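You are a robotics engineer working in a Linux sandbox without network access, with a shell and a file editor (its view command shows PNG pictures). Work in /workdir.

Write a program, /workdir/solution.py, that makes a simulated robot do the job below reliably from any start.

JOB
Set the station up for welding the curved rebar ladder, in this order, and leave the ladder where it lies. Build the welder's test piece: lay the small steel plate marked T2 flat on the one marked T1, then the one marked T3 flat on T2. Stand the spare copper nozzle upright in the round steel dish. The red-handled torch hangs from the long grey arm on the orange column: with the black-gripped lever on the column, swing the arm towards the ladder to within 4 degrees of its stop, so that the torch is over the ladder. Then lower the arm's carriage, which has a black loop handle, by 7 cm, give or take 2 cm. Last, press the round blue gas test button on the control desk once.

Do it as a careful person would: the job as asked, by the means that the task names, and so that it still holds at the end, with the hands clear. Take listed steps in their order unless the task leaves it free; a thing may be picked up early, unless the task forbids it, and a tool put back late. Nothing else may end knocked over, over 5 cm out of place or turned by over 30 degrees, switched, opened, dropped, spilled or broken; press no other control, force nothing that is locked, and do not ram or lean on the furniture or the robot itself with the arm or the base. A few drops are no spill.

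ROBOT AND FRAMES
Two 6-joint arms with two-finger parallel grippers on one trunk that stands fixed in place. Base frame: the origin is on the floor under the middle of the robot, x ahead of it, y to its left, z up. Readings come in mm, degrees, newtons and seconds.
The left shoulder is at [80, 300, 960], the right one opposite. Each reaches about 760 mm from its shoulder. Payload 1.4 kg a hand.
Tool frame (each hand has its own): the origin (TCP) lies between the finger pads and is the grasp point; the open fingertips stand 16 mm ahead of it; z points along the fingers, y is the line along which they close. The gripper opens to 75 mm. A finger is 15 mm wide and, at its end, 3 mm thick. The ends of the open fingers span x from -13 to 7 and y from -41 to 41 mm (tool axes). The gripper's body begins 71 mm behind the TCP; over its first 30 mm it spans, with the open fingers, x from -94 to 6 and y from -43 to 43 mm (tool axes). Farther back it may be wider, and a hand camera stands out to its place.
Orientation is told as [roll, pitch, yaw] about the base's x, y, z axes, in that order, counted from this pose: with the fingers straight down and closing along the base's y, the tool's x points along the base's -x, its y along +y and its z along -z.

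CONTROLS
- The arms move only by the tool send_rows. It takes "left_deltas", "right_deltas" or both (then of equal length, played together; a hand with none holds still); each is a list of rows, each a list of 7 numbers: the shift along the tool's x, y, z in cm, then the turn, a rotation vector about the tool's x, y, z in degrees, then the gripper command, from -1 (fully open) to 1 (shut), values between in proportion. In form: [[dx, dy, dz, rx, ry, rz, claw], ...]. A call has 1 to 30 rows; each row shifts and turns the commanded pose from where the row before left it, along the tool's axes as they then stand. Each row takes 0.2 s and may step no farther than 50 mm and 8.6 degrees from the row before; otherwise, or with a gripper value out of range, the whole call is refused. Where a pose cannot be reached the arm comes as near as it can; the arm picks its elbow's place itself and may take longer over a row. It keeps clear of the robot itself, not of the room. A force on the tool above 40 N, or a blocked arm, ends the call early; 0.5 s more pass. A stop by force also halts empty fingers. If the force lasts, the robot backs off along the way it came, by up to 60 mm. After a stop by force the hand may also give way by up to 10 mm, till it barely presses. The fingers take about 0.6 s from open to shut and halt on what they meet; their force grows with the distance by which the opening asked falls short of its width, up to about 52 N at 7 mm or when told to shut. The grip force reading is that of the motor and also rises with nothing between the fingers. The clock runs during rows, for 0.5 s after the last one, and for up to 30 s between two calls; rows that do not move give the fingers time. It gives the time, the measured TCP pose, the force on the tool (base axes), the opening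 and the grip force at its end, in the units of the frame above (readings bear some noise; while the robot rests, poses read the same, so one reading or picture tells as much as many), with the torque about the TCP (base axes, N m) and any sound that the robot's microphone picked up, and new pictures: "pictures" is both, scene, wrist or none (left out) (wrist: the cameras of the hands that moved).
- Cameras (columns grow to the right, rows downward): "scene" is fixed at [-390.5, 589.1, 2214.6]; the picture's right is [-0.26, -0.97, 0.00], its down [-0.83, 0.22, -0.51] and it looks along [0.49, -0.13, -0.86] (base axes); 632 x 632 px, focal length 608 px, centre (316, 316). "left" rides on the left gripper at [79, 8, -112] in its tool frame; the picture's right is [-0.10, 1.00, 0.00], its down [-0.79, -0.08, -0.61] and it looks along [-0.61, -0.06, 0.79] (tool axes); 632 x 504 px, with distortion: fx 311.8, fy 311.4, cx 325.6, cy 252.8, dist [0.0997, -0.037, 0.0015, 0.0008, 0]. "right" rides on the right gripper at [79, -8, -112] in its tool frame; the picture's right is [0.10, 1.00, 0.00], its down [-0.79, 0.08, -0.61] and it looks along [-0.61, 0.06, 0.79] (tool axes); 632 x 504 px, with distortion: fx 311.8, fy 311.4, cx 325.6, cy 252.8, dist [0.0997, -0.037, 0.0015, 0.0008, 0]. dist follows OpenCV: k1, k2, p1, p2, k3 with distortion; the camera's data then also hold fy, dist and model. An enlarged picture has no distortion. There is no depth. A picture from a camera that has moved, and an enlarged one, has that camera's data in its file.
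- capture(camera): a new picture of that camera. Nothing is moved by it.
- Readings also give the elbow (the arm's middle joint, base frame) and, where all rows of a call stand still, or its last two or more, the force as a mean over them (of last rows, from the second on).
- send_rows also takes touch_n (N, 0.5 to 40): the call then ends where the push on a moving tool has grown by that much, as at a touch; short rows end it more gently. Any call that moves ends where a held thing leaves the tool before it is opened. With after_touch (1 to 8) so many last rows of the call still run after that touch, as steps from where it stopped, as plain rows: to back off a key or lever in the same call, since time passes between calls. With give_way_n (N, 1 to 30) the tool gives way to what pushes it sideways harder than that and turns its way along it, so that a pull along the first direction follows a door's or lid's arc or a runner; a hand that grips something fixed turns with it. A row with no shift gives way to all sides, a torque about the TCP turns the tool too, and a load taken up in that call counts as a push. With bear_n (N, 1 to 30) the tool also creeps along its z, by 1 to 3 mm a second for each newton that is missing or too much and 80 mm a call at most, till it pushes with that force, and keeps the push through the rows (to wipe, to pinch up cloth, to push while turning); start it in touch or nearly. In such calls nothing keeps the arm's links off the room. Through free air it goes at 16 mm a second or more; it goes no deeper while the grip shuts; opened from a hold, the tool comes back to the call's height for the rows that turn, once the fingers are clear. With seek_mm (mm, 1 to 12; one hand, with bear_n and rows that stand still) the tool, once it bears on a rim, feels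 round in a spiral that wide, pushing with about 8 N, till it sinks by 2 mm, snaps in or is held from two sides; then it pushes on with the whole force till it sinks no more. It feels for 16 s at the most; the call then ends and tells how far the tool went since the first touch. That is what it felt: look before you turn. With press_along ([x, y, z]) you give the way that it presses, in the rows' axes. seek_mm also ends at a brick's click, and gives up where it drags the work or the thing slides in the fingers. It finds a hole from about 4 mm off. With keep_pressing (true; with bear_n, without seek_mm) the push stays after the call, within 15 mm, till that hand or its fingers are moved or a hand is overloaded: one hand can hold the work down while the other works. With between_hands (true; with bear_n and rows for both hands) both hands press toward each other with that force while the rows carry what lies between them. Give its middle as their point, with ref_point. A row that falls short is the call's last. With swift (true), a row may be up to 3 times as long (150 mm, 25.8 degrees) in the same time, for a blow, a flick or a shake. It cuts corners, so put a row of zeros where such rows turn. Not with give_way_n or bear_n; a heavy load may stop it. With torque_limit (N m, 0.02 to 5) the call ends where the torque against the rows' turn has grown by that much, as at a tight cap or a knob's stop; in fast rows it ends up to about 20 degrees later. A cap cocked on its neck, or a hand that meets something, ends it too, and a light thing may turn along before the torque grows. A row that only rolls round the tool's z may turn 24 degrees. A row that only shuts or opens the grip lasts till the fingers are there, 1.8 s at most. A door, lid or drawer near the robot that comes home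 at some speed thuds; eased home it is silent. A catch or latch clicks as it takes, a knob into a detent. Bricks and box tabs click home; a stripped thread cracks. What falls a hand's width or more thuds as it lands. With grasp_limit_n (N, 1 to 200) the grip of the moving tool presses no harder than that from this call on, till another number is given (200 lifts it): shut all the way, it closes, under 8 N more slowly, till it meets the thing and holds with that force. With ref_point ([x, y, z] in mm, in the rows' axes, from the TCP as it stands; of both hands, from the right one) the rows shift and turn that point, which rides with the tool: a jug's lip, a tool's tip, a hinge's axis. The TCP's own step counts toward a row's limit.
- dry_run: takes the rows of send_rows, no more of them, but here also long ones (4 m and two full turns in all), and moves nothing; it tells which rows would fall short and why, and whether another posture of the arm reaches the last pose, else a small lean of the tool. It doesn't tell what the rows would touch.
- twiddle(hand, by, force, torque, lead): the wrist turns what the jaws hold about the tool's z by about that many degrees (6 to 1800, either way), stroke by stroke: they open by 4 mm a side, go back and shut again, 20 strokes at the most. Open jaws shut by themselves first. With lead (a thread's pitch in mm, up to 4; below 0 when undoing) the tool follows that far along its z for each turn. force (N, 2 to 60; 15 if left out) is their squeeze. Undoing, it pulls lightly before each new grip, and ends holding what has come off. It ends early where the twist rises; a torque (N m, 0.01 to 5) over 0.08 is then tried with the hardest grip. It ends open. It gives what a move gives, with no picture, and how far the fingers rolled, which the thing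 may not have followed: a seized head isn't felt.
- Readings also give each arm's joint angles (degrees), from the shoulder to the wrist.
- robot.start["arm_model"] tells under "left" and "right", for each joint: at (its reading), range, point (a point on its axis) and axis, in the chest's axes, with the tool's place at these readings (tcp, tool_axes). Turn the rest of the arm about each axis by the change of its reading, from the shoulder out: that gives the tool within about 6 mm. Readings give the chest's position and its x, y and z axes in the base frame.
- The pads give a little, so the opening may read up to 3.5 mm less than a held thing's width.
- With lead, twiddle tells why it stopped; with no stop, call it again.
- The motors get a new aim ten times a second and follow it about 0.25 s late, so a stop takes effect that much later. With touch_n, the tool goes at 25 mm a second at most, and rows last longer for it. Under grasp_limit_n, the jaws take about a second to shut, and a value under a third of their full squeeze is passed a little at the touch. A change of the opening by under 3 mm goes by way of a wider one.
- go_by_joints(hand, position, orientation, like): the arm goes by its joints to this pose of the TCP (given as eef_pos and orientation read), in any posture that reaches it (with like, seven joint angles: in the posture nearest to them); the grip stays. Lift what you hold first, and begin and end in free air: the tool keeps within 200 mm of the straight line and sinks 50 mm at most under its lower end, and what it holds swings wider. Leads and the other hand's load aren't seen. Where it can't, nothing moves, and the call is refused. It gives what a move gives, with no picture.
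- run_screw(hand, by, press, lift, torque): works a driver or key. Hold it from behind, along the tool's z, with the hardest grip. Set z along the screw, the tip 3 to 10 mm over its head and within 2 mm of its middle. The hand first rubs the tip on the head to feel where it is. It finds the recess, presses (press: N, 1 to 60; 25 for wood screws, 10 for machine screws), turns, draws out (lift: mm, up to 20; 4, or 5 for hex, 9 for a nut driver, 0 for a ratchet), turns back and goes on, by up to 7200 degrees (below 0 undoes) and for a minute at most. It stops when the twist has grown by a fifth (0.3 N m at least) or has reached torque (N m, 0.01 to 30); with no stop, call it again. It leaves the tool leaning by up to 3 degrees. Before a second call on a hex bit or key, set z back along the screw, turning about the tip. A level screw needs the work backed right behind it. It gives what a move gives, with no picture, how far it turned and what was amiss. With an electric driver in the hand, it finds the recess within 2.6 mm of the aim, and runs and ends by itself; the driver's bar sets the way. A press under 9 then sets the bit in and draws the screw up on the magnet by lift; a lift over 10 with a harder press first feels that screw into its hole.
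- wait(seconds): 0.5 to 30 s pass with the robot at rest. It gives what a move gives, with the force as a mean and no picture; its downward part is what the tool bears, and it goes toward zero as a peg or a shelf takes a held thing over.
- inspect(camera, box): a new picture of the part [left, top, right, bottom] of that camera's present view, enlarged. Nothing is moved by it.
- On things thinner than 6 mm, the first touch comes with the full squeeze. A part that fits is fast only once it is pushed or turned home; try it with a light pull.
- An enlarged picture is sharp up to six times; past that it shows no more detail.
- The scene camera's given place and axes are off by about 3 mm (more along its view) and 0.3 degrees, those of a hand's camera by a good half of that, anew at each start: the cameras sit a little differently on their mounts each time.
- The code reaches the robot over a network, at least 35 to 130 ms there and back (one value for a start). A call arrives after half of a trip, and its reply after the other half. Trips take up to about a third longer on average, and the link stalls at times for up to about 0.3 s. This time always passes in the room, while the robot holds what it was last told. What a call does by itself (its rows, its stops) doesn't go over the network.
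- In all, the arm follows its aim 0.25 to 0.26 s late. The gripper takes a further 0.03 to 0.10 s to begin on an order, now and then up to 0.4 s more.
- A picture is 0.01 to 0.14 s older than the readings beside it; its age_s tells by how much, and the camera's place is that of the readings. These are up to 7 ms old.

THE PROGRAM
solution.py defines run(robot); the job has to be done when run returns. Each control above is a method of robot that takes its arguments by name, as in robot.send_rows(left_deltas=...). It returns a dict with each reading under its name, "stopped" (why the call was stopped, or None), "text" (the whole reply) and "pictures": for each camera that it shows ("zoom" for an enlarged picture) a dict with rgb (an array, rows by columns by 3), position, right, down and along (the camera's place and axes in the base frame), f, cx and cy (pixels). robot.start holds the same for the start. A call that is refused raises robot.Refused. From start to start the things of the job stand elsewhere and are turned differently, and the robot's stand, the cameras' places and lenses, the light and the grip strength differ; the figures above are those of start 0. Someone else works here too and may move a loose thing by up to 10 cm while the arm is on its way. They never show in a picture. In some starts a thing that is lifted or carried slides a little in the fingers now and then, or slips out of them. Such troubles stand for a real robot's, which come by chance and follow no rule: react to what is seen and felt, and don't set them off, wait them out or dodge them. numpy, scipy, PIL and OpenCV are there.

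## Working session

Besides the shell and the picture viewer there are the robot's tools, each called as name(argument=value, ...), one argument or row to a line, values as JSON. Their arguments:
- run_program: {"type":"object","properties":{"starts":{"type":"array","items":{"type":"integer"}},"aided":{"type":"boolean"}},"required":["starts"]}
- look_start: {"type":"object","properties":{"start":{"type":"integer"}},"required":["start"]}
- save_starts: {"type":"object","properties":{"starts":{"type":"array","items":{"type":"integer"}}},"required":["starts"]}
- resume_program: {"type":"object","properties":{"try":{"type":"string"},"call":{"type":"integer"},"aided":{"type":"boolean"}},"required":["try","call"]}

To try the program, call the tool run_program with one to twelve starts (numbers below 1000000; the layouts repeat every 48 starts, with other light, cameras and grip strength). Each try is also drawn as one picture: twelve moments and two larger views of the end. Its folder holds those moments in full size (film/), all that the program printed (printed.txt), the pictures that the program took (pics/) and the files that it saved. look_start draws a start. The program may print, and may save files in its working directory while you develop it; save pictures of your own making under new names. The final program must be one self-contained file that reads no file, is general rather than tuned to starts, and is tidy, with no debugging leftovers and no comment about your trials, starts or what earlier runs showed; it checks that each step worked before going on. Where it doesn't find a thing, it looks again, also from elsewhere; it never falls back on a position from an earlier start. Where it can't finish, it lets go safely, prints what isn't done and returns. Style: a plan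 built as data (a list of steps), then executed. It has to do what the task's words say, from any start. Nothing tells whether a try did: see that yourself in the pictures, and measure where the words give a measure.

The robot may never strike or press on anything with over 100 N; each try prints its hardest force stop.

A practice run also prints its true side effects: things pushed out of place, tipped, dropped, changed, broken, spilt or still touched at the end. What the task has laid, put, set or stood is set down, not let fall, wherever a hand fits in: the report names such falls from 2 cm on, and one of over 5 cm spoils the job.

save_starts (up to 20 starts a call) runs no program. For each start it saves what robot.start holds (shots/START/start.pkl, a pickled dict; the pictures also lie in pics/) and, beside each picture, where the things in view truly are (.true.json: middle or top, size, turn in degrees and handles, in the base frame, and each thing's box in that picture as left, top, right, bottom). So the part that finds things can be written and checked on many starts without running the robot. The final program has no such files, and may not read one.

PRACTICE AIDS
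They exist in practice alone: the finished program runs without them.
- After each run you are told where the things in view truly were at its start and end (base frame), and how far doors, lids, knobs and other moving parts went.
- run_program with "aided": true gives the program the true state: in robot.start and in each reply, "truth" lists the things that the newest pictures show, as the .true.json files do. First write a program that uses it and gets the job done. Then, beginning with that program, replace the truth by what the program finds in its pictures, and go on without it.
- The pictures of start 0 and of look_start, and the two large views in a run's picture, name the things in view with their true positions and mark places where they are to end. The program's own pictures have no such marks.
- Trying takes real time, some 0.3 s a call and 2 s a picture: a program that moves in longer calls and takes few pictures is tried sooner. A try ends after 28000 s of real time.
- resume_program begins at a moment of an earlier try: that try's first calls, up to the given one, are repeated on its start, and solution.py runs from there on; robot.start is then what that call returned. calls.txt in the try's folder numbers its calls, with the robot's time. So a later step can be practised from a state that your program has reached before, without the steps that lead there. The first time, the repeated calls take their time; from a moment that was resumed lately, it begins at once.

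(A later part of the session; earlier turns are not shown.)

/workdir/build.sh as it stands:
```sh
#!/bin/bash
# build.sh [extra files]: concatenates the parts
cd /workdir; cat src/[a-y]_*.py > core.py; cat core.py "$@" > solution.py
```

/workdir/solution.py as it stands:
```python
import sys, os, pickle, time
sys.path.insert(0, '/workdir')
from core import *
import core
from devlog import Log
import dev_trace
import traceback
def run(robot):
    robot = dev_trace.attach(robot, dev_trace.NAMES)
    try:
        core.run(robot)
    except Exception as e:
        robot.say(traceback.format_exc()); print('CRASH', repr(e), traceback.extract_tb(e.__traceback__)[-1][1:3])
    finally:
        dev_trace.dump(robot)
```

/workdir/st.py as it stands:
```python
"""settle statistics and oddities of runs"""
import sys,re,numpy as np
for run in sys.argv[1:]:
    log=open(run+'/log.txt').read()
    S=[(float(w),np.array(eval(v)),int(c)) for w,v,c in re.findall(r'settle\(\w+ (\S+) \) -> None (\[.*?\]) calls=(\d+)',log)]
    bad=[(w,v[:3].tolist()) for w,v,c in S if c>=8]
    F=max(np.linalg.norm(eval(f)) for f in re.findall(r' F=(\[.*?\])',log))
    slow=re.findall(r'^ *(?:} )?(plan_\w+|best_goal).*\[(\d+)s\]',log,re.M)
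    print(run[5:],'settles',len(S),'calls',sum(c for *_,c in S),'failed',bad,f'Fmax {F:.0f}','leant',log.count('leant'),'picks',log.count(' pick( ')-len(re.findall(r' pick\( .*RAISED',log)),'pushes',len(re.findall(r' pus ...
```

```bash
cd /workdir && cat src/h_handling.py src/i_controls.py
```

```text
# ---------------------------------------------------------------- picking and placing

def home_in(cell, arm, view, name):
    """Fit a resting thing anew to a close view; False if it does not lie about where it did.

    Its height is known, and so is its place if the view could not be located: those offsets are the hand's.
    """
    pose, sag = cell.places[name], 1.5 if view.located else 3
    if name == 'dish':
        free, spans = motions(x=8, y=8), (9, 7, 6, 6)
    elif name == 'nozzle':
        free, spans = motions(5, 5, sag, yaw=0 if is_level(pose) else 4) @ np.kron(np.eye(2), pose[:3, :3]), (7, 4, 2, 1.2)
    else:
        free, spans = motions(5, 5, sag, *[0 if is_level(pose) else 3] * 2, 4), (7, 4, 2, 1.2)
    fit = fit_outline(view, outline_for(name, pose), pose, free, spans)
    if fit.support < 0.52 or fit.shown < 0.25 or apart(fit.pose, pose) > 14:
        return False
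    astray = (place_of(fit.pose) - place_of(pose)) * ((0, 0, 1) if view.located else 1)
    arm.correct(-astray)
    cell.places[name] = shift(*-astray) @ fit.pose
    return True


def pick(cell, name, move):
    """Close the hand on the thing and lift it."""
    arm, cell.places[name] = move.arm, cell.places[name] @ move.turned
    arm.set_opening(move.opening)
    cell.go(arm, arm.joints_for(hovering(name, cell.places[name] @ move.tool, False)))
    arm.settle(3)
    cell.unseen.add(name)
    if not home_in(cell, arm, cell.view(arm), name):
        raise Trouble(f'{name} is no longer where it was')
    tool = cell.places[name] @ move.tool
    cell.misses.append(tool)
    for aside in shift(y=[0, 2, -2, 4]):
        arm.glide(shift(z=13) @ tool @ aside)
        arm.settle(0.8 if move.opening > PLATE[0] else 1.5)
        if arm.lower(tool @ aside):
            break
    else:
        raise Trouble(f'the fingers do not get down around {name}')
    miss = to_vector(inverse(arm.true_pose()) @ tool) * (1, 0, 1, 0, 1, 0)
    cell.handled.add(name)
    arm.set_opening(0)
    width = 2 * NOZZLE_RADIUS if name == 'nozzle' else PLATE[int(move.opening < PLATE[0])]
    if not width - 7 < arm.opening < width + 1:
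        raise Trouble(f'the fingers did not get {name}')
    cell.load = Load(arm, name, from_vector(miss) @ inverse(move.tool), move.opening)
    cell.dropped.discard(name)
    cell.misses.pop()
    arm.glide(shift(z=10) @ tool, hovering(name, tool, True), pace=8)
    arm.settle(4)
    check_hold(cell, arm.view())


def check_hold(cell, view):
    """See how the load sits in the fingers; between the pads it can only slide and pivot."""
    arm, name, held, _ = cell.load
    if arm.opening < 10:
        raise Trouble(f'{name} has slipped out of the fingers')
    tool = arm.true_pose()

    def outline(hand, view):
        samples = np.array((nozzle_outline if name == 'nozzle' else plate_outline)(hand @ held, view))
        return np.c_[apply(held, samples[:, :3]), samples[:, 3:6] @ held[:3, :3].T, samples[:, 6]]

    def fitted(sunk=0, pivoted=0):
        start = tool @ pivot(pivoted) @ shift(*-sunk * tool[2, :3])
        return fit_outline(view, outline, start, motions(x=2.5, y=1, z=2.5, pitch=1.5), (5, 3, 2, 1.2))

    fit = fitted()
    if name == 'nozzle':
        slides = np.arange(0, 46, 2)
        copper = copper_match(view, colour_maps(view)['copper'], shift(z=-5 - slides) @ tool @ held)
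        fit = best_of([fit, fitted(slides[copper.argmax()])])
        if fit.support < 0.68:
            swung = best_of(map(fitted, *grid(slides[::5], np.arange(-30, 31, 10))))
            fit = swung if swung.support > fit.support + 0.15 else fit
    seen = inverse(tool) @ fit.pose @ held
    moved = to_vector(inverse(held) @ seen)
    if fit.support > 0.6 and (length(moved[:3]) > 4 or length(moved[3:]) > 5):
        cell.load = cell.load._replace(held=seen)


def carry(cell, goal):
    """Bring the load to hover over its goal; returns the view from there."""
    arm, name, held, _ = cell.load
    cell.go(arm, arm.joints_for(hovering(name, goal @ inverse(held), True)))
    arm.settle(3)
    view = cell.view(arm)
    check_hold(cell, view)
    return cell.beside_load(arm, view)


def set_down(cell, goal):
    """Set the load down at its goal; False, with the load raised again, if it meets something above it."""
    arm, name, held, _ = cell.load
    tool = goal @ inverse(held)
    if arm.lower(shift(z=10) @ tool):
        let_go(cell, goal)
        return True
    arm.glide(hovering(name, tool, True), pace=8)
    return False


def let_go(cell, goal):
    """Lower the load until it rests, open the fingers and draw back."""
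    arm, name, held, opening = cell.load
    tool = goal @ inverse(held)
    for depth in range(4, 30, 4):
        arm.glide(shift(z=-depth) @ tool, pace=4)
        if arm.true_pose()[2, 3] > tool[2, 3] - depth + 4:
            break
    arm.relax()
    cell.places[name], cell.load = goal, None
    arm.set_opening(opening)
    arm.glide(hovering(name, tool, False), pace=8)


def deliver(cell, base):
    """Set the load down on the base, wherever that is seen to be."""
    arm = cell.load.arm
    for _ in range(4):
        view = carry(cell, best_goal(cell, *goals_on(cell, base)))
        if home_in(cell, arm, view, base):
            goal = best_goal(cell, *goals_on(cell, base))
            off = to_vector(inverse(goal) @ arm.true_pose() @ cell.load.held)
            if length(off[:2]) < 25 and length(off[3:]) < 25 and set_down(cell, goal):
                return
        elif not cell.take_note([base], (view, place_of(cell.places[base]), 130)):
            break
    cell.unseen.add(base)
    raise Trouble(f'{cell.load.name} cannot be brought onto {base}')


def put_aside(cell, spot=None):
    """Set the load down on this spot or on a free one nearby, upright if it can be."""
    arm, name, held, _ = cell.load
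    if spot is None:
        attitudes = [np.eye(4)] + [LYING, LYING @ turn('z', 180)] * (name == 'nozzle')
        goals, flaws = zip(*(goals_aside(cell, name, arm.true_pose() @ held, attitude) for attitude in attitudes))
        spot = best_goal(cell, np.concatenate(goals), np.concatenate([flaws[0]] + [f + 100 for f in flaws[1:]]))
    carry(cell, spot)
    if not set_down(cell, spot if cell.load.held is held else best_goal(cell, spot[None], np.zeros(1))):
        raise Trouble(f'{name} meets something on its way down')


def push(cell, name):
    """Push a plate that cannot be pinched where it lies, with the shut fingertips sliding on the table."""
    cell.find(name, plan_push(cell, name).arm)
    _, arm, first, last = plan_push(cell, name)
    cell.make_room_for(arm)
    arm.set_opening(0)
    cell.go(arm, arm.joints_for(shift(z=22) @ first))
    arm.settle(2)
    cell.unseen.add(name)
    arm.glide(shift(z=-6) @ first, shift(z=-6) @ last, pace=6)
    arm.relax()
    arm.glide(shift(z=30) @ arm.true_pose())
    arm.set_opening(FULL_OPENING)


def put_on(cell, name, base):
    """Make one move that brings the thing onto the base, or nearer to it, and look at the outcome."""
    def plan():
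        for above in cell.on_top_of(name)[-1:]:
            return above, None, plan_move(cell, above, *goals_aside(cell, above, cell.places[above]))
        move = plan_move(cell, name, *goals_on(cell, base))
        if move is None and not is_level(cell.places[name]):
            return name, None, plan_move(cell, name, *goals_aside(cell, name, cell.places[name]))
        return name, base, move

    def due():
        return not cell.rests_on(name, base) and all(is_on(cell, *pair) for pair in resting)

    resting = [pair for pair in itertools.permutations(PLATES, 2) if pair[0] == base and is_on(cell, *pair)]
    for thing in (base, name):
        if thing not in cell.places or thing in cell.unseen:
            cell.find(thing)
    if not due():
        return
    thing, target, move = plan()
    if move:
        if target and move.spot is None:
            cell.find(target, move.arm)
        cell.find(thing, move.arm)
    else:
        cell.find(thing)
    if not due():
        return
    thing, target, move = plan()
    if move is None:
        if thing not in PLATES:
            raise Trouble(f'{thing} is out of reach')
        push(cell, thing)
        return
    if not move.arm.calibrated:
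        cell.find(thing, move.arm)
    cell.make_room_for(move.arm)
    pick(cell, thing, move)
    if target and move.spot is None:
        deliver(cell, target)
    else:
        put_aside(cell, move.spot)
    cell.find(thing, move.arm)


def is_on(cell, name, base):
    return name not in cell.unseen and cell.rests_on(name, base)


# ---------------------------------------------------------------- the lever, the carriage and the button

BAR_APPROACH, SWING_LEEWAY = 55.0, 3.0


def lever_frame(station, boom):
    """The middle of the lever's grip, x along it."""
    return boom_frame(station, boom.swing, LEVER_Z) @ flat(0, -np.mean(LEVER_GRIP), 0, -90)


def handle_frame(station, boom):
    """The middle of the loop handle's bar, x along it."""
    return boom_frame(station, boom.swing, boom.handle_z) @ shift(y=-HANDLE_OUT)


def dark_bar(view, frames, half, radius):
    """For each frame: how clearly a dark bar lies along its x, from 0 to 1."""
    axis = apply(frames, line((-half, 0, 0), (half, 0, 0), 9))
    aside = np.cross(frames[:, None, :3, 0], axis - view.eye)
    aside /= length(aside)[..., None]
    image = np.log(balanced(view).max(2) + 0.1)
    left, inner_left, inner_right, right = (view.sample(image, axis + aside * radius * part)
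                                            for part in (-1.45, -0.6, 0.6, 1.45))
    contrast = sum(np.tanh(step / 0.5) for step in (left - inner_left, right - inner_right)) / 2
    dark = view.sees(axis) & (inner_left + inner_right < 2 * np.log(0.6))
    return (contrast * dark).mean(-1) * dark.mean(-1) ** 2


def peak_of(values, scores):
    """The value in the middle of the scores' peak, or None if there is no clear one."""
    scores = ndimage.gaussian_filter1d(scores, 2)
    top = np.maximum(scores - 0.8 * scores.max(), 0)
    if scores.max() < 0.45 or ndimage.label(top)[1] > 1:
        return None
    return np.average(values, weights=top)


def read_swing(station, view):
    swings = np.arange(SWING_RANGE[0] - 6, SWING_RANGE[1] + 6, 0.25)
    return peak_of(swings, dark_bar(view, lever_frame(station, Boom(swings, 0)), 36, LEVER_RADIUS))


def read_handle(station, view, swing):
    heights = np.arange(HANDLE_RANGE[0] - 20, HANDLE_RANGE[1] + 20)
    return peak_of(heights, dark_bar(view, handle_frame(station, Boom(swing, heights)), 50, HANDLE_RADIUS))


def plan_bar_grip(cell, arm, name, frame_at, booms):
    """The best grip (tool in the bar's frame) for taking a bar through these states."""
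    spin, tilt, flip, along = grid(range(0, 360, 15), range(-75, 76, 15), (0, 180), (-25, 0, 25))
    grips = shift(along) @ turn('x', spin) @ turn('y', tilt) @ turn('z', flip) @ shift(z=4)
    frames = np.array([frame_at(cell.station, boom) for boom in booms])
    slack = arm.slack(arm.joints_for(frames[:, None] @ grips)).min(0)
    keep = slack > 2
    if not keep.any():
        raise Trouble(f'the {name} is out of reach')
    grips, clear = grips[keep], 40
    for frame, boom in ((frames[0], booms[0]), (frames[-1], booms[-1])):
        around = cell.surroundings(arm, alone=True, boom=boom)
        q = arm.joints_for(frame @ grips @ shift(z=[0, -25, -BAR_APPROACH])[:, None])
        clear = np.minimum(clear, around.clearance(q, FULL_OPENING, touching=[name]).min(0))
    pull = place_of(inverse(frames[0]) @ frames[1])
    by_friction = 1 - abs(grips[:, :3, 1] @ pull) / length(pull)
    cost = 10 * by_friction + abs(tilt[keep]) / 6 + abs(along[keep]) / 8 - clear - np.minimum(slack[keep], 12)
    if clear.max() < 8:
        raise Trouble(f'there is no room for the hand at the {name}')
    return grips[np.where(clear >= 8, cost, np.inf).argmin()]


def agreed(readings, within, what):
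    """The mean of the first two readings that agree; failing that, the median of all there are."""
    earlier = []
    for reading in readings:
        if reading is not None:
            for other in earlier:
                if np.linalg.norm(reading - other) < within:
                    return (reading + other) / 2
            earlier.append(reading)
    if not earlier:
        raise Trouble(f'{what} is nowhere to be seen')
    return np.median(earlier, 0)


def arm_for_controls(cell):
    """The arm on the column's side, with open fingers and freshly located on the desk."""
    arm = cell.arm_near(place_of(cell.station))
    arm.set_opening(FULL_OPENING)
    for point in apply(cell.station, DESK_TILES[::-1]):
        for _ in cell.views_of(arm, point, 30, 200):
            if arm.calibrated:
                break
    return arm


def see_boom(cell, arm):
    """The torch arm's swing and height as the hand's camera sees them."""
    station = cell.station
    lever = place_of(lever_frame(station, cell.boom or Boom(np.mean(SWING_RANGE), 0)))
    swing = agreed((read_swing(station, view) for view in cell.views_of(arm, lever, 30, 180)), 3, 'the lever')
    handle = place_of(handle_frame(station, Boom(swing, np.mean(HANDLE_RANGE))))
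    heights = (read_handle(station, view, swing) for view in cell.views_of(arm, handle, 100, 180))
    return Boom(swing, agreed(heights, 12, 'the handle'))


def grip_bar(cell, arm, name, frame_at, booms, radius):
    """Close the hand on a bar that is to go through these states; returns the tool in the bar's frame."""
    grip = plan_bar_grip(cell, arm, name, frame_at, booms)
    tool = frame_at(cell.station, booms[0]) @ grip
    cell.go(arm, arm.joints_for(tool @ shift(z=-BAR_APPROACH)))
    arm.settle(4)
    arm.glide(tool)
    arm.settle(3)
    arm.set_opening(0)
    if abs(arm.opening - 2 * radius) > 7:
        raise Trouble(f'the fingers did not get the {name}')
    arm.relax()
    return grip


def leave_bar(arm):
    arm.relax()
    arm.set_opening(FULL_OPENING)
    arm.glide(arm.true_pose() @ shift(z=-BAR_APPROACH))


def swing_boom(cell):
    """Lead the lever until it rests lightly against its stop."""
    arm, station = arm_for_controls(cell), cell.station
    start = cell.boom = see_boom(cell, arm)
    booms = [start._replace(swing=swing) for swing in np.linspace(start.swing, -8, 5)]
    grip = grip_bar(cell, arm, 'lever', lever_frame, booms, LEVER_RADIUS)
    cell.boom, aim, felt = None, start.swing, [start.swing] * 2
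    while felt[-1] > SWING_LEEWAY or felt[-3 % len(felt)] - felt[-1] > 0.7 or felt[-1] - aim < 6:
        if felt[-1] - aim > 16:
            raise Trouble('the lever does not give way')
        aim -= 3 if felt[-1] > 6 else 1.5
        arm.glide(lever_frame(station, start._replace(swing=aim)) @ grip, pace=6)
        x, y, _ = place_of(inverse(boom_frame(station, 0)) @ arm.true_pose() @ inverse(grip))
        felt.append(np.degrees(np.arctan2(x, -y)))
    cell.boom = start._replace(swing=0.0)
    leave_bar(arm)
    seen = see_boom(cell, arm)
    cell.boom = seen._replace(swing=max((seen.swing + felt[-1]) / 2, 0))
    cell.handle_start = cell.handle_start or seen.handle_z


def is_swung(cell):
    return cell.handle_start is not None and cell.boom is not None and cell.boom.swing < SWING_LEEWAY


def check_handle(cell, arm):
    """Blend the height at which the handle was last felt with the one at which it is seen."""
    felt, seen = cell.boom.handle_z, see_boom(cell, arm).handle_z
    cell.boom = cell.boom._replace(handle_z=seen if abs(seen - felt) > 25 else (seen + felt) / 2)
    cell.handle_unseen = False


def lower_carriage(cell, drop):
    """Pull the carriage by its handle until it has come down by `drop`."""
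    arm = cell.arm_near(place_of(cell.station))
    if cell.handle_unseen:
        check_handle(cell, arm)
        return

    def moved(by):
        return start._replace(handle_z=start.handle_z + by)

    start = cell.boom
    way = cell.handle_start - drop - start.handle_z
    booms = [moved(by) for by in np.linspace(0, way + 40 * np.sign(way), 5)]
    grip = grip_bar(cell, arm, 'handle', handle_frame, booms, HANDLE_RADIUS)
    top, aim, gone, cell.handle_unseen = arm.true_pose()[2, 3], 0, 0, True
    while (way - gone) * np.sign(way) > 0:
        if abs(aim - gone) > 150:
            raise Trouble('the carriage does not give way')
        aim += np.sign(way) * (15 if abs(way - gone) > 25 else 8)
        try:
            arm.glide(handle_frame(cell.station, moved(aim)) @ grip, pace=6)
        finally:
            gone = arm.true_pose()[2, 3] - top
            cell.boom = moved(gone)
    leave_bar(arm)
    check_handle(cell, arm)


def is_lowered(cell, drop):
    return is_swung(cell) and not cell.handle_unseen and abs(cell.handle_start - drop - cell.boom.handle_z) < 12


def find_button(view, near):
    """The middle of the round blue button's top, if the view shows one near this place."""
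    points = patch_of_table(near, 50, BUTTON_Z - 4, 1)
    parts, count = ndimage.label(view.sample(colour_maps(view)['blue'], points) > 0.4)
    for part in range(1, count + 1):
        blob = points[parts == part]
        middle = blob.mean(0)
        if 350 < len(blob) < 1300 and length(blob - middle).max() < 25 and length(middle - near) < 30:
            return np.r_[middle[:2], BUTTON_Z]
    return None


def press_button(cell):
    """Push the button down with shut fingers until it clicks, and let it rise."""
    near = apply(cell.station, [GAS_BUTTON])[0]
    arm = cell.arm_near(near)
    top = agreed((find_button(view, near) for view in cell.views_of(arm, near, 30, 90)), 5, 'the blue button')
    arm.set_opening(0)
    aims = pointing_at(arm, top, (0, 10, 20, 30, 40))
    tools = aims.pose @ inverse(SHUT_TIP)
    q = arm.joints_for(shift(z=[0, 50])[:, None] @ tools)
    clear, slack = cell.surroundings(arm).clearance(q).min(0), arm.slack(q).min(0)
    tool = tools[np.argmax(np.minimum(clear, 12) * 3 + np.minimum(slack, 15) - aims.lean / 4 - abs(aims.yaw) / 20)]
    cell.go(arm, arm.joints_for(shift(z=40) @ tool))
    arm.glide(shift(z=15) @ tool)
    arm.settle(1.5)
    for depth in range(-6, 40, 3):
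        arm.glide(shift(z=-depth) @ tool, pace=3)
        if arm.clicked:
            cell.pressed = True
            arm.glide(shift(z=-depth - 7) @ tool, pace=3)
        if cell.pressed or arm.true_pose()[2, 3] > tool[2, 3] - depth + 25:
            break
    arm.glide(shift(z=50) @ tool)


def is_pressed(cell):
    return cell.pressed
```

```bash
cd /workdir && cat src/j_plan.py
```

```text
# ---------------------------------------------------------------- the job

Step = namedtuple('Step', 'words act holds arguments')
PLAN = [
    Step('lay plate T2 on T1', put_on, is_on, ('T2', 'T1')),
    Step('lay plate T3 on T2', put_on, is_on, ('T3', 'T2')),
    Step('stand the nozzle in the dish', put_on, is_on, ('nozzle', 'dish')),
    Step('swing the torch arm to its stop', swing_boom, is_swung, ()),
    Step('lower the carriage', lower_carriage, is_lowered, (70,)),
    Step('press the gas test button', press_button, is_pressed, ()),
]
ATTEMPTS = 12


def draw_back(cell, arm):
    """Take the hand out the way it came in, and upwards where there is room; it lets go of what it touches."""
    arm.relax()
    if arm.opening > 10:
        arm.set_opening(max(arm.opening + 20, 60))
    back = arm.true_pose() @ shift(z=-BAR_APPROACH)
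    ways = np.stack(np.broadcast_arrays(shift(z=[5, 20, 30, 0]) @ arm.true_pose(), shift(z=[50, 50, 25, 0]) @ back), 1)
    clear = cell.surroundings(arm, without=cell.unseen).clearance(arm.joints_for(ways))
    if clear.min(1).max() > -20:
        arm.glide(*ways[np.minimum(clear, (5, 25)).sum(1).argmax()])
    arm.set_opening(FULL_OPENING)


def put_back(cell):
    """Set the load down where it was taken from."""
    put_aside(cell, best_goal(cell, cell.places[cell.load.name][None], np.zeros(1)))


def let_down(cell):
    """Set the load down just as it hangs."""
    arm, name, held, _ = cell.load
    pose = arm.true_pose() @ held
    lowest = apply(arm.true_pose(), cell.load_points(arm))[:, 2].min()
    let_go(cell, shift(z=cell.floor_under(name, pose) - lowest) @ pose)
    cell.dropped.add(name)


def recover(cell):
    """Set down what is still held and bring the hands into free air."""
    for way_out in (put_aside, put_back, let_down):
        if cell.load and cell.load.arm.opening > 10:
            with contextlib.suppress(Trouble):
                way_out(cell)
    if cell.load:
        arm, name, held, _ = cell.load
        pose = arm.true_pose() @ held
        cell.places[name], cell.load = flat(*place_of(pose)[:2], cell.floor_under(name, pose), yaw_of(pose)), None
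        cell.dropped.add(name)
    for arm in cell.arms:
        if arm not in cell.parked:
            draw_back(cell, arm)


def open_steps(cell):
    return [step for step in PLAN if not step.holds(cell, *step.arguments)]


def execute(cell):
    """Work at the first step that does not hold until all hold or one has had its attempts."""
    attempts, troubled = dict.fromkeys(PLAN, 0), False
    while open_steps(cell) and attempts[open_steps(cell)[0]] < ATTEMPTS:
        step = open_steps(cell)[0]
        attempts[step] += 1
        try:
            if troubled:
                recover(cell)
            step.act(cell, *step.arguments)
            troubled = False
        except (Trouble, cell.robot.Refused) as trouble:
            print(f'{step.words}: {trouble}')
            troubled = True
    if troubled:
        recover(cell)


def run(robot):
    cell = Cell(robot)
    try:
        cell.find_station()
        cell.survey()
        execute(cell)
        for arm in cell.arms:
            cell.park(arm)
    except (Trouble, robot.Refused) as trouble:
        print(trouble)
    for step in open_steps(cell):
        print('not done:', step.words)
```

```bash
cd /workdir && cat lg.sh sg.sh && tail -40 runs/032_start29/log.txt | cut -c1-220
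```

```text
#!/bin/bash
# lg.sh run [from-pattern]: compact log
sed -e 's/ *\(left\|right\) joints allow.*\]//' -e 's/ stop=None//' $1/log.txt | grep -v 'inspect {\|enlarged(\|capture {\|-> \[\]  *$' | cut -c1-${2:-230}
#!/bin/bash
./lg.sh $1 ${2:-190} | grep -v "park(\|view(\|locate(.*True\|^#\|glide(.*None\|settle(.*None\|{$\|^ *} .* -> None"
press_button( ) {
 park( right ) -> None  
#199 t=403.3 left rows=30 pos=[124.1, 717.8, 1076.3] F=[-2.2, -7.0, -5.0] w=74.9 g=0.0 stop=None  left joints allow a turn about the tool's z of: [120.0, -120.0]
#200 t=406.3 left rows=12 pos=[33.1, 692.7, 1027.5] F=[0.8, 0.3, 0.3] w=74.9 g=0.1 stop=None  left joints allow a turn about the tool's z of: [120.0, -120.0]
#201 capture {'camera': 'left'}
  view(left ) -> view201  
  locate( left view201 ) -> False  
  locate( left view201 ) -> True  
 view( left ) -> view201  
 find_button(view201 [17.2,720.6,935.0] ) -> [17.7,719.4,935.0]  
#202 t=411.5 left rows=19 pos=[63.9, 680.9, 1044.7] F=[-0.5, -3.0, -3.1] w=74.9 g=0.0 stop=None  left joints allow a turn about the tool's z of: [170.0, -70.0]
#203 capture {'camera': 'left'}
  view(left ) -> view203  
  locate( left view203 ) -> False  
  locate( left view203 ) -> True  
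 view( left ) -> view203  
 find_button(view203 [17.2,720.6,935.0] ) -> [19.0,719.4,935.0]  
#204 t=413.6 left rows=2 pos=[64.5, 681.0, 1045.7] F=[-0.2, 3.7, 1.1] w=0.0 g=35.0 stop=None  left joints allow a turn about the tool's z of: [170.0, -70.0]
#205 t=418.0 left rows=19 pos=[32.8, 709.8, 993.1] F=[0.1, 2.1, 2.1] w=0.0 g=35.4 stop=None  left joints allow a turn about the tool's z of: [120.0, -120.0]
#206 t=419.2 left rows=3 pos=[32.3, 710.6, 969.4] F=[1.4, 4.1, 1.5] w=0.0 g=35.0 stop=None  left joints allow a turn about the tool's z of: [120.0, -120.0]
 glide(left <18.8 714.9 965.4 y-84 t160.0> ) -> None off[0.6,2.0,0.0] 
#207 t=420.0 left rows=1 pos=[32.0, 709.3, 968.8] F=[-0.3, 5.0, 1.5] w=0.0 g=35.2 stop=None  left joints allow a turn about the tool's z of: [120.0, -120.0]
 settle(left 1.50 ) -> None [-0.4,-0.4,0.8,0.1,0.1,-0.0] calls=1 
#208 t=421.2 left rows=3 pos=[31.9, 709.3, 959.4] F=[0.0, 5.7, 1.1] w=0.0 g=35.0 stop=None  left joints allow a turn about the tool's z of: [120.0, -120.0]
 glide(left <18.8 714.9 956.4 y-84 t160.0> pace=3) -> None off[0.4,0.6,-1.0] 
#209 t=422.0 left rows=1 pos=[31.6, 708.5, 956.0] F=[-0.4, 5.9, 2.1] w=0.0 g=34.6 stop=None  left joints allow a turn about the tool's z of: [120.0, -120.0]
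 glide(left <18.8 714.9 953.4 y-84 t160.0> pace=3) -> None off[0.1,-0.2,-1.4] 
#210 t=422.8 left rows=1 pos=[31.2, 708.5, 954.9] F=[1.3, 6.7, 3.7] w=0.0 g=34.6 stop=None  left joints allow a turn about the tool's z of: [120.0, -120.0]
 glide(left <18.8 714.9 950.4 y-84 t160.0> pace=3) -> None off[-0.3,-0.2,0.5] 
#211 t=423.6 left rows=1 pos=[31.3, 708.4, 953.3] F=[0.1, 5.9, 4.7] w=0.0 g=34.9 stop=None  left joints allow a turn about the tool's z of: [120.0, -120.0] | heard: click
 glide(left <18.8 714.9 947.4 y-84 t160.0> pace=3) -> None off[-0.2,-0.3,2.0] 
#212 t=424.8 left rows=3 pos=[31.2, 708.3, 952.4] F=[0.6, 5.3, 5.8] w=0.0 g=35.1 stop=None  left joints allow a turn about the tool's z of: [120.0, -120.0]
 glide(left <18.8 714.9 940.4 y-84 t160.0> pace=3) -> None off[-0.2,-0.4,8.2] 
#213 t=426.6 left rows=6 pos=[32.0, 708.0, 1005.0] F=[1.2, -4.4, -3.0] w=0.0 g=35.0 stop=None  left joints allow a turn about the tool's z of: [120.0, -120.0]
 glide(left <18.8 714.9 1000.4 y-84 t160.0> ) -> None off[-0.2,-0.4,0.7] 
} press_button -> None  
#214 t=433.5 left rows=30 pos=[294.9, 518.0, 1063.1] F=[-0.8, -0.1, -2.1] w=0.0 g=34.7 stop=None  left joints allow a turn about the tool's z of: [120.0, -120.0]
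#215 t=434.3 left rows=1 pos=[302.9, 507.1, 1067.0] F=[1.9, 2.3, 0.5] w=0.0 g=34.5 stop=None  left joints allow a turn about the tool's z of: [120.0, -120.0]
park( left ) -> None  
park( right ) -> None  
```

```bash
cd /workdir && python3 st.py runs/032_start* | cut -c1-250
```

```text
032_start28 settles 32 calls 89 failed [(1.5, [-3.5, 1.5, -1.1]), (1.5, [-2.6, 0.5, -0.9]), (0.8, [2.6, 1.0, 2.5]), (0.8, [1.9, 0.0, 0.1]), (1.5, [2.0, -0.2, 0.7])] Fmax 23 leant 0 picks 5 pushes 0 slow [('plan_move', '18'), ('plan_move', '19')]
032_start29 settles 23 calls 20 failed [(1.5, [1.2, -0.0, 4.0])] Fmax 27 leant 0 picks 3 pushes 0 slow []
032_start30 settles 23 calls 35 failed [(1.5, [2.1, 0.3, 1.1])] Fmax 28 leant 0 picks 3 pushes 0 slow []
032_start31 settles 23 calls 30 failed [(0.8, [0.9, 0.8, 0.6])] Fmax 31 leant 0 picks 3 pushes 0 slow []
032_start32 settles 25 calls 42 failed [(0.8, [0.4, 0.3, -0.2])] Fmax 21 leant 0 picks 4 pushes 0 slow []
032_start33 settles 29 calls 54 failed [(0.8, [0.9, -0.2, 0.8]), (1.5, [1.2, 1.0, 0.6]), (1.5, [-2.1, 0.7, -2.4])] Fmax 20 leant 0 picks 4 pushes 0 slow []
032_start34 settles 24 calls 30 failed [] Fmax 23 leant 0 picks 4 pushes 0 slow []
032_start35 settles 24 calls 44 failed [] Fmax 19 leant 0 picks 4 pushes 0 slow []
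```

```bash
cd /workdir && ./sg.sh runs/032_start34 170 | grep -n -B25 -A40 "cannot reach along" | head -120
```

```text
1- take_note( [T1 T2 T3 nozzle dish] [view5 [633.1,-487.2,900.0] 150] [view6 [633.0,-257.2,900.0] 150] [view7 [632.9,-27.2,900.0] 150] [view8 [632.8,202.8,900.0] 150] [view
2-} survey -> [T2 dish T3 nozzle T1]  [5s]
3- plan_move( T2 arr(180, 4, 4) arr(180,) ) -> Move(4 left open=66.0 lean=44 at=[2.0, 0.0, 2.0] spot=None)  [5s]
4-   locate( left view18 ) -> False  
5-   locate( left view18 ) -> False  
6-  take_note( [T1] [view21 [528.2,-48.9,900.0] 150] ) -> [T1] T1<527.9 -48.5 900.0 y101 t0.0> 
7- } find -> left  
8-  take_note( [T2] [view24 [621.0,27.7,900.0] 150] ) -> [T2] T2<621.1 28.7 900.0 y159 t0.0> 
9- } find -> left  
10- plan_move( T2 arr(180, 4, 4) arr(180,) ) -> Move(3 left open=66.0 lean=35 at=[0.0, 0.0, 2.0] spot=None)  [5s]
11-    fit view27 <621.1 28.7 900.0 y-21 t0.0> -> Fit(<623.3 26.3 898.4 y-21 t0.0> sup=1.00 shown=1.00) moved [2.8,-1.4,-1.6,0.0,0.0,-0.0]
12-  home_in( left view27 T2 ) -> True  
13:  glide(left <620.3 27.4 931.6 y159 t145.0> ) RAISED Trouble('the left hand cannot reach along its way')
14: pick( T2 Move(3 left open=66.0 lean=35 at=[0.0, 0.0, 2.0] spot=None) ) RAISED Trouble('the left hand cannot reach along its way')
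15:put_on( T2 T1 ) RAISED Trouble('the left hand cannot reach along its way')
16-  take_note( [T2] [view33 [623.3,26.3,900.0] 150] ) -> [T2] T2<621.4 30.7 900.0 y159 t0.0> 
17- } find -> left  
18- plan_move( T2 arr(180, 4, 4) arr(180,) ) -> Move(8 left open=66.0 lean=40 at=[-13.0, 0.0, 2.0] spot=None)  [5s]
19-  take_note( [T1] [view35 [527.9,-48.5,900.0] 150] ) -> [T1] T1<528.4 -50.4 900.0 y101 t0.0> 
20- } find -> left  
21-  take_note( [T2] [view37 [621.4,30.7,900.0] 150] ) -> [T2] T2<621.0 28.8 900.0 y159 t0.0> 
22- } find -> left  
23- plan_move( T2 arr(180, 4, 4) arr(180,) ) -> Move(8 left open=66.0 lean=40 at=[-13.0, 0.0, 2.0] spot=None)  [5s]
24-    fit view40 <621.0 28.8 900.0 y-21 t0.0> -> Fit(<622.7 26.6 898.6 y-21 t0.0> sup=1.00 shown=1.00) moved [2.5,-1.4,-1.4,0.0,0.0,-0.0]
25-  home_in( left view40 T2 ) -> True  
26-    fit view51 <600.5 35.2 948.0 y159 t140.8> -> Fit(<602.9 34.3 949.8 y159 t141.2> sup=1.00 shown=0.47) moved [-3.1,0.1,0.2,-0.0,0.4,0.0]
27-  check_hold( view51 ) -> None Load(T2 [-2.8,0.0,24.8,-0.0,-140.4,-0.0]) 
28-  best_goal( arr(180, 4, 4) arr(180,) ) -> <528.4 -50.4 910.0 y-79 t0.0>  
29-     fit view54 <526.1 -25.6 955.6 y101 t141.2> -> Fit(<526.8 -28.3 957.7 y101 t142.4> sup=0.83 shown=0.47) moved [-3.4,0.1,0.1,-0.0,1.2,0.0]
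30-   check_hold( view54 ) -> None Load(T2 [-2.8,0.0,24.8,-0.0,-140.4,-0.0]) 
31-  } carry -> view54  
32-    fit view54 <528.4 -50.4 900.0 y101 t0.0> -> Fit(<529.0 -51.3 898.4 y101 t0.0> sup=0.94 shown=0.68) moved [-1.1,-0.4,-1.6,0.0,0.0,0.3]
33-  home_in( left view54 T1 ) -> True  
34-  best_goal( arr(180, 4, 4) arr(180,) ) -> <529.0 -51.3 910.0 y-79 t0.0>  
35-  } set_down -> True  
36-  take_note( [T2] [view66 [529.0,-51.3,910.0] 150] ) -> [T2] T2<526.6 -52.7 910.0 y100 t0.0> 
37- } find -> left  
38- plan_move( T3 arr(180, 4, 4) arr(180,) ) -> Move(10 right open=56.0 lean=35 at=[0.0, 0.0, 2.0] spot=None)  [5s]
39-  take_note( [T2] [view70 [526.6,-52.7,910.0] 150] ) -> [T2] T2<526.9 -53.8 910.0 y101 t0.0> 
40- } find -> right  
41-  take_note( [T3] [view72 [551.3,-132.6,900.0] 150] ) -> [T3] T3<551.9 -132.8 900.0 y8 t0.0> 
42- } find -> right  
43- plan_move( T3 arr(180, 4, 4) arr(180,) ) -> Move(11 right open=56.0 lean=35 at=[0.0, 0.0, 2.0] spot=None)  [5s]
44-    fit view75 <551.9 -132.8 900.0 y8 t0.0> -> Fit(<553.1 -132.5 898.8 y8 t0.0> sup=0.97 shown=1.00) moved [1.2,0.1,-1.2,0.0,0.0,-0.2]
45-  home_in( right view75 T3 ) -> True  
46-    fit view84 <546.2 -133.9 947.9 y-172 t145.6> -> Fit(<546.1 -133.9 948.7 y-172 t143.8> sup=0.84 shown=0.61) moved [-0.4,0.0,-0.7,0.0,-1.8,0.0]
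47-  check_hold( view84 ) -> None Load(T3 [8.1,0.0,17.2,-0.0,-145.2,-0.0]) 
48-  best_goal( arr(180, 4, 4) arr(180,) ) -> <526.9 -53.8 920.0 y71 t0.0>  
49-     fit view87 <522.8 -61.1 965.5 y-109 t145.5> -> Fit(<523.0 -60.5 965.0 y-109 t145.8> sup=0.97 shown=0.61) moved [-0.2,-0.0,0.8,0.0,0.3,-0.0]
50-   check_hold( view87 ) -> None Load(T3 [8.1,0.0,17.2,-0.0,-145.2,-0.0]) 
51-  } carry -> view87  
52-    fit view87 <526.9 -53.8 910.0 y101 t0.0> -> Fit(<529.6 -53.0 909.5 y101 t0.0> sup=0.81 shown=0.42) moved [0.2,-2.8,-0.5,0.0,0.0,0.5]
53-  home_in( right view87 T2 ) -> True  
54-  best_goal( arr(180, 4, 4) arr(180,) ) -> <529.6 -53.0 920.0 y71 t0.0>  
55-  } set_down -> True  
```

View /workdir/runs/032_start32/film.png

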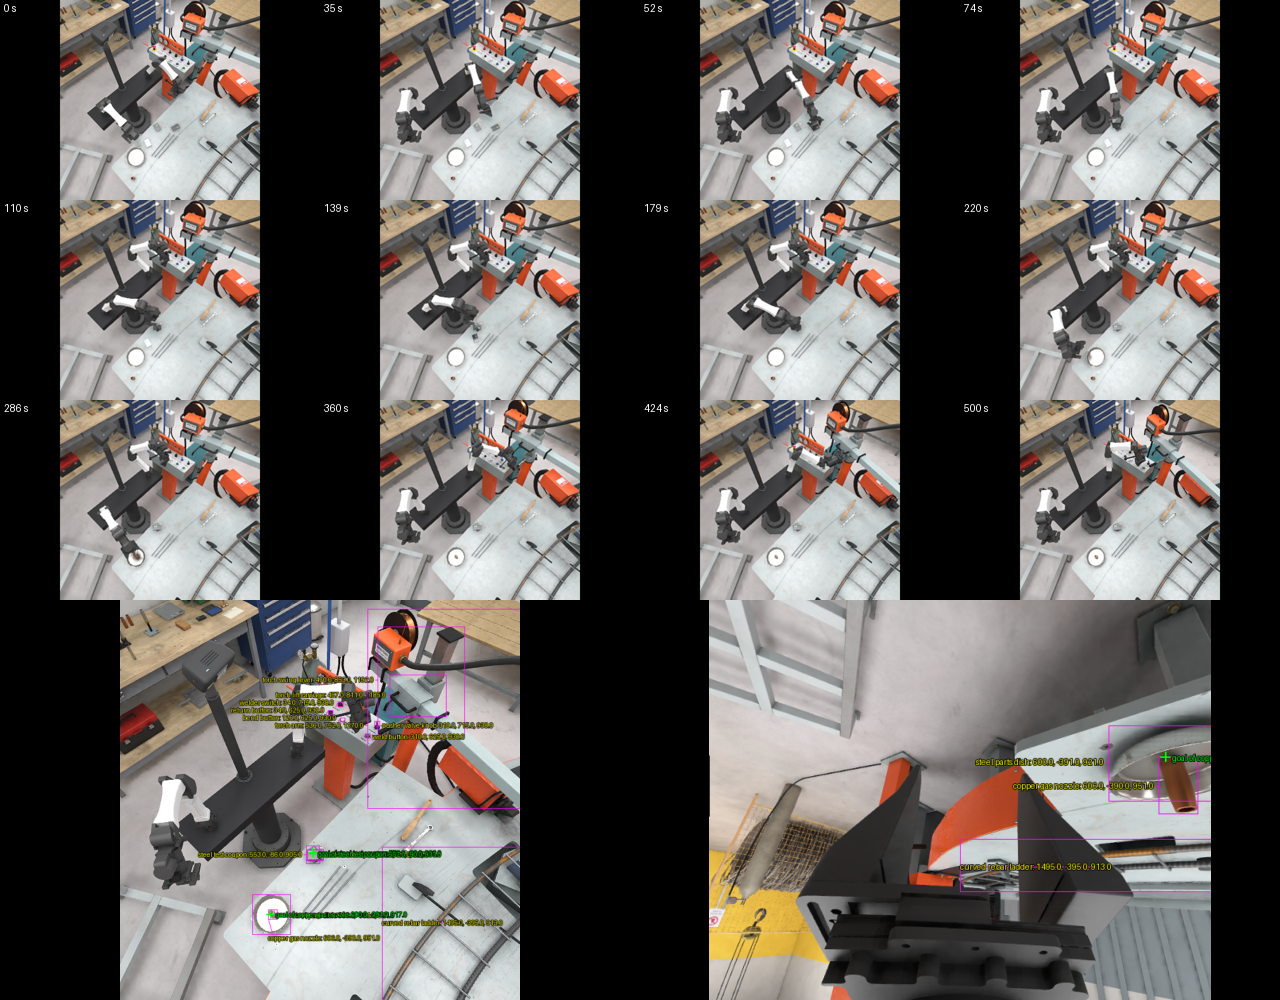

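```bash
cd /workdir && ./lg.sh runs/032_start29 200 | grep -n -B22 -A30 "out of reach" | head -90
```

```text
139-  carry( <499.8 93.9 920.0 y27 t0.0> ) {
140-#56 t=121.5 right rows=15 pos=[495.4, 88.2, 965.7] F=[6.1, 4.4, 0.3] w=44.4 g=52.9
141-   settle(right 3 ) -> None [0.6,-2.0,-1.3,0.5,0.4,0.0] calls=0 
142-    view(right ) -> view57  
143-    locate( right view57 ) -> True  
144-   view( right ) -> view57  
145-     fit view57 <493.1 86.9 966.8 y-153 t140.4> -> Fit(<493.3 87.5 965.6 y-153 t139.8> sup=1.00 shown=0.60) moved [0.4,0.4,1.2,-0.0,-0.6,0.0]
146-   check_hold( view57 ) -> None Load(T3 [9.2,0.0,16.0,-0.0,-140.0,-0.0]) 
147-  } carry -> view57  
148-    fit view57 <499.8 93.9 910.0 y27 t0.0> -> Fit(<502.1 95.5 908.4 y27 t0.0> sup=0.93 shown=0.54) moved [2.8,0.4,-1.6,0.0,0.0,0.4]
149-  home_in( right view57 T2 ) -> True  
150-  best_goal( arr(180, 4, 4) arr(180,) ) -> <502.1 95.5 920.0 y27 t0.0>  
151-  set_down( <502.1 95.5 920.0 y27 t0.0> ) {
152-#58 t=123.3 right rows=3 pos=[500.7, 92.0, 948.2] F=[6.2, 5.7, 0.6] w=44.4 g=52.9
153-   glide(right <499.2 94.0 948.2 y-153 t140.0> pace=8) -> None off[-0.8,-3.4,2.8] 
154-#59 t=124.1 right rows=1 pos=[500.1, 94.7, 942.1] F=[2.6, 2.3, -2.1] w=44.4 g=53.0
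155-#60 t=124.9 right rows=1 pos=[501.1, 96.2, 943.6] F=[-8.4, -9.5, -5.9] w=44.4 g=53.2
156-#61 t=125.7 right rows=1 pos=[501.6, 96.7, 945.0] F=[3.7, 1.6, -1.6] w=44.4 g=52.8
157-   settle(right 1.50 ) -> None [-0.2,1.0,0.8,-0.1,0.1,-0.0] calls=3 
158-#62 t=127.0 right rows=4 pos=[503.5, 97.5, 938.7] F=[8.0, 7.8, 2.6] w=44.4 g=52.8
159-   glide(right <499.2 94.0 934.2 y-153 t140.0> pace=4) -> None off[2.0,1.9,7.4] 
160-#63 t=128.0 right rows=2 pos=[503.3, 98.5, 940.3] F=[-10.8, -12.2, -7.4] w=44.4 g=52.9
161:#64 t=129.9 right rows=2 pos=[501.5, 95.1, 936.8] F=[-0.8, 0.0, -0.3] w=66.2 g=0.0  right hand out of reach, approached as far as the arm can: row 1 (row 1: the arm can't take that pose from this post
162-#65 go_by_joints {'hand': 'right', 'position': [501.5, 95.1, 936.8], 'orientation': [-0.3, -38.5, 27.0], 'like': [43.9, 53.4, 0.0, 42.2, 47.2, 100.7, 13.4]}
163:  set_down( <502.1 95.5 920.0 y27 t0.0> ) RAISED Trouble('the right arm was stopped: out of reach')
164: deliver( T2 ) RAISED Trouble('the right arm was stopped: out of reach')
165:put_on( T3 T2 ) RAISED Trouble('the right arm was stopped: out of reach')
166-recover( ) {
167-#66 t=131.5 right rows=1 pos=[501.5, 95.1, 936.8] F=[0.4, 0.3, 0.5] w=66.2 g=0.1
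168-#67 t=132.7 right rows=2 pos=[501.6, 95.0, 936.8] F=[1.7, 1.5, 0.7] w=75.1 g=0.0
169-#68 t=135.2 right rows=9 pos=[470.3, 77.7, 1021.0] F=[-6.2, -7.2, -4.9] w=75.1 g=0.0
170- glide(right <499.3 93.5 944.6 y-153 t140.0> <467.9 77.3 1031.8 y-153 t140.0> ) -> None off[-0.0,-0.5,-7.7] 
171-#69 t=136.2 right rows=2 pos=[470.6, 77.7, 1021.6] F=[-1.9, -3.2, -2.7] w=75.1 g=0.0
172-} recover -> None  
173-put_on( T3 T2 ) {
174- find( T3 ) {
175-#70 t=142.8 right rows=30 pos=[384.3, -492.7, 1074.7] F=[5.3, -2.6, 4.0] w=75.1 g=0.0
176-#71 t=145.1 right rows=8 pos=[265.1, -544.6, 1067.3] F=[2.4, -1.9, 4.2] w=75.1 g=0.0
177-  park( right ) -> None  
178-#72 t=151.1 left rows=26 pos=[449.2, 131.2, 1060.4] F=[-3.0, 2.4, -2.4] w=66.3 g=0.0
179-   view(left ) -> view73  
180-   locate( left view73 ) -> True  
181-  view( left ) -> view73  
182-  take_note( [T3] [view73 [502.1,95.5,920.0] 150] ) -> [T3] T3<499.5 96.5 920.0 y27 t0.0> 
183- } find -> left  
184-} put_on -> None  
185-put_on( nozzle dish ) {
186- plan_move( nozzle arr(612, 4, 4) arr(612,) ) -> Move(0 right open=60 lean=30 at=[-0.0, 0.0, 27.0] spot=None)  [4s]
187- find( dish right ) {
188-#74 t=162.6 left rows=26 pos=[307.7, 507.9, 1075.6] F=[4.8, 3.4, 3.9] w=66.3 g=0.0
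189-  park( left ) -> None  
190-#75 t=167.5 right rows=21 pos=[504.2, -286.9, 1030.9] F=[-10.5, -0.7, -6.1] w=75.1 g=0.1
191-   view(right ) -> view76  
192-   locate( right view76 ) -> True  
193-  view( right ) -> view76  
194-#77 t=172.9 right rows=20 pos=[491.3, -348.6, 1040.2] F=[-0.7, 0.4, -1.4] w=75.1 g=0.0
195-   view(right ) -> view78  
```

```bash
cd /workdir && grep -n "^#6[2-4] " runs/032_start29/log.txt | cut -c1-900; grep -l "out of reach" runs/0[23]*/log.txt; grep -h "out of reach, appr" runs/0[23]*/log.txt | cut -c1-700
```

```text
193:#62 t=127.0 right rows=4 pos=[503.5, 97.5, 938.7] F=[8.0, 7.8, 2.6] w=44.4 g=52.8 stop=None  right joints allow a turn about the tool's z of: [100.0, -130.0]
195:#63 t=128.0 right rows=2 pos=[503.3, 98.5, 940.3] F=[-10.8, -12.2, -7.4] w=44.4 g=52.9 stop=None  right joints allow a turn about the tool's z of: [100.0, -130.0]
196:#64 t=129.9 right rows=2 pos=[501.5, 95.1, 936.8] F=[-0.8, 0.0, -0.3] w=66.2 g=0.0 stop=None  right hand out of reach, approached as far as the arm can: row 1 (row 1: the arm can't take that pose from this posture; short by 0.0 mm and 5.0 degrees) | right joints allow a turn about the tool's z of: [100.0, -130.0]
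runs/022_start1/log.txt
runs/022_start7/log.txt
runs/031_start23/log.txt
runs/032_start29/log.txt
#65 t=99.7 left rows=2 pos=[680.6, 6.1, 911.0] F=[-5.3, 1.1, -1.3] w=74.8 g=0.1 stop=None  left hand out of reach, approached as far as the arm can: row 1 (row 1: the arm is stretched; short by 0.0 mm and 5.0 degrees) | left joints allow a turn about the tool's z of: [100.0, -130.0]
#64 t=129.9 right rows=2 pos=[501.5, 95.1, 936.8] F=[-0.8, 0.0, -0.3] w=66.2 g=0.0 stop=None  right hand out of reach, approached as far as the arm can: row 1 (row 1: the arm can't take that pose from this posture; short by 0.0 mm and 5.0 degrees) | right joints allow a turn about the tool's z of: [100.0, -130.0]
```

```bash
cd /workdir && cat ed.py && awk 'length > 120 {print FILENAME":"FNR": "length}' src/*.py && ./build.sh && python3 lint.py solution.py -u; cp solution.py clean_v2.py; cp -r src src_v2; cat e5.py | head -30
```

```text
def edit(p, *pairs):
    s=open(p).read()
    for a,b in pairs:
        assert s.count(a)==1,(p,a,s.count(a))
        s=s.replace(a,b)
    open(p,'w').write(s)
def between(p, a, b, new):
    s=open(p).read(); i=s.index(a); j=s.index(b, i) if b else len(s)
    open(p,'w').write(s[:i]+new+s[j:])
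src/c_arm.py:97: 121
src/c_arm.py:194: 122
src/d_vision.py:295: 128
src/f_cell.py:15: 121
src/f_cell.py:45: 122
src/f_cell.py:58: 122
src/f_cell.py:184: 138
src/f_cell.py:218: 122
src/h_handling.py:14: 123
unused local find_station plane
unused local find_station sigma
unused local finger_outline corners
unused local hand_spheres rail
unused local true_links drift
unused local read_mark drawn
unused local find_nozzle places
unused local effort around
unused local effort touching
unused local taking_effort grips
unused set()
unused methods []
import traceback
def run(robot):
    robot = dev_trace.attach(robot, dev_trace.NAMES)
    try:
        core.run(robot)
    except Exception as e:
        robot.say(traceback.format_exc()); print('CRASH', repr(e), traceback.extract_tb(e.__traceback__)[-1][1:3])
    finally:
        dev_trace.dump(robot)
```

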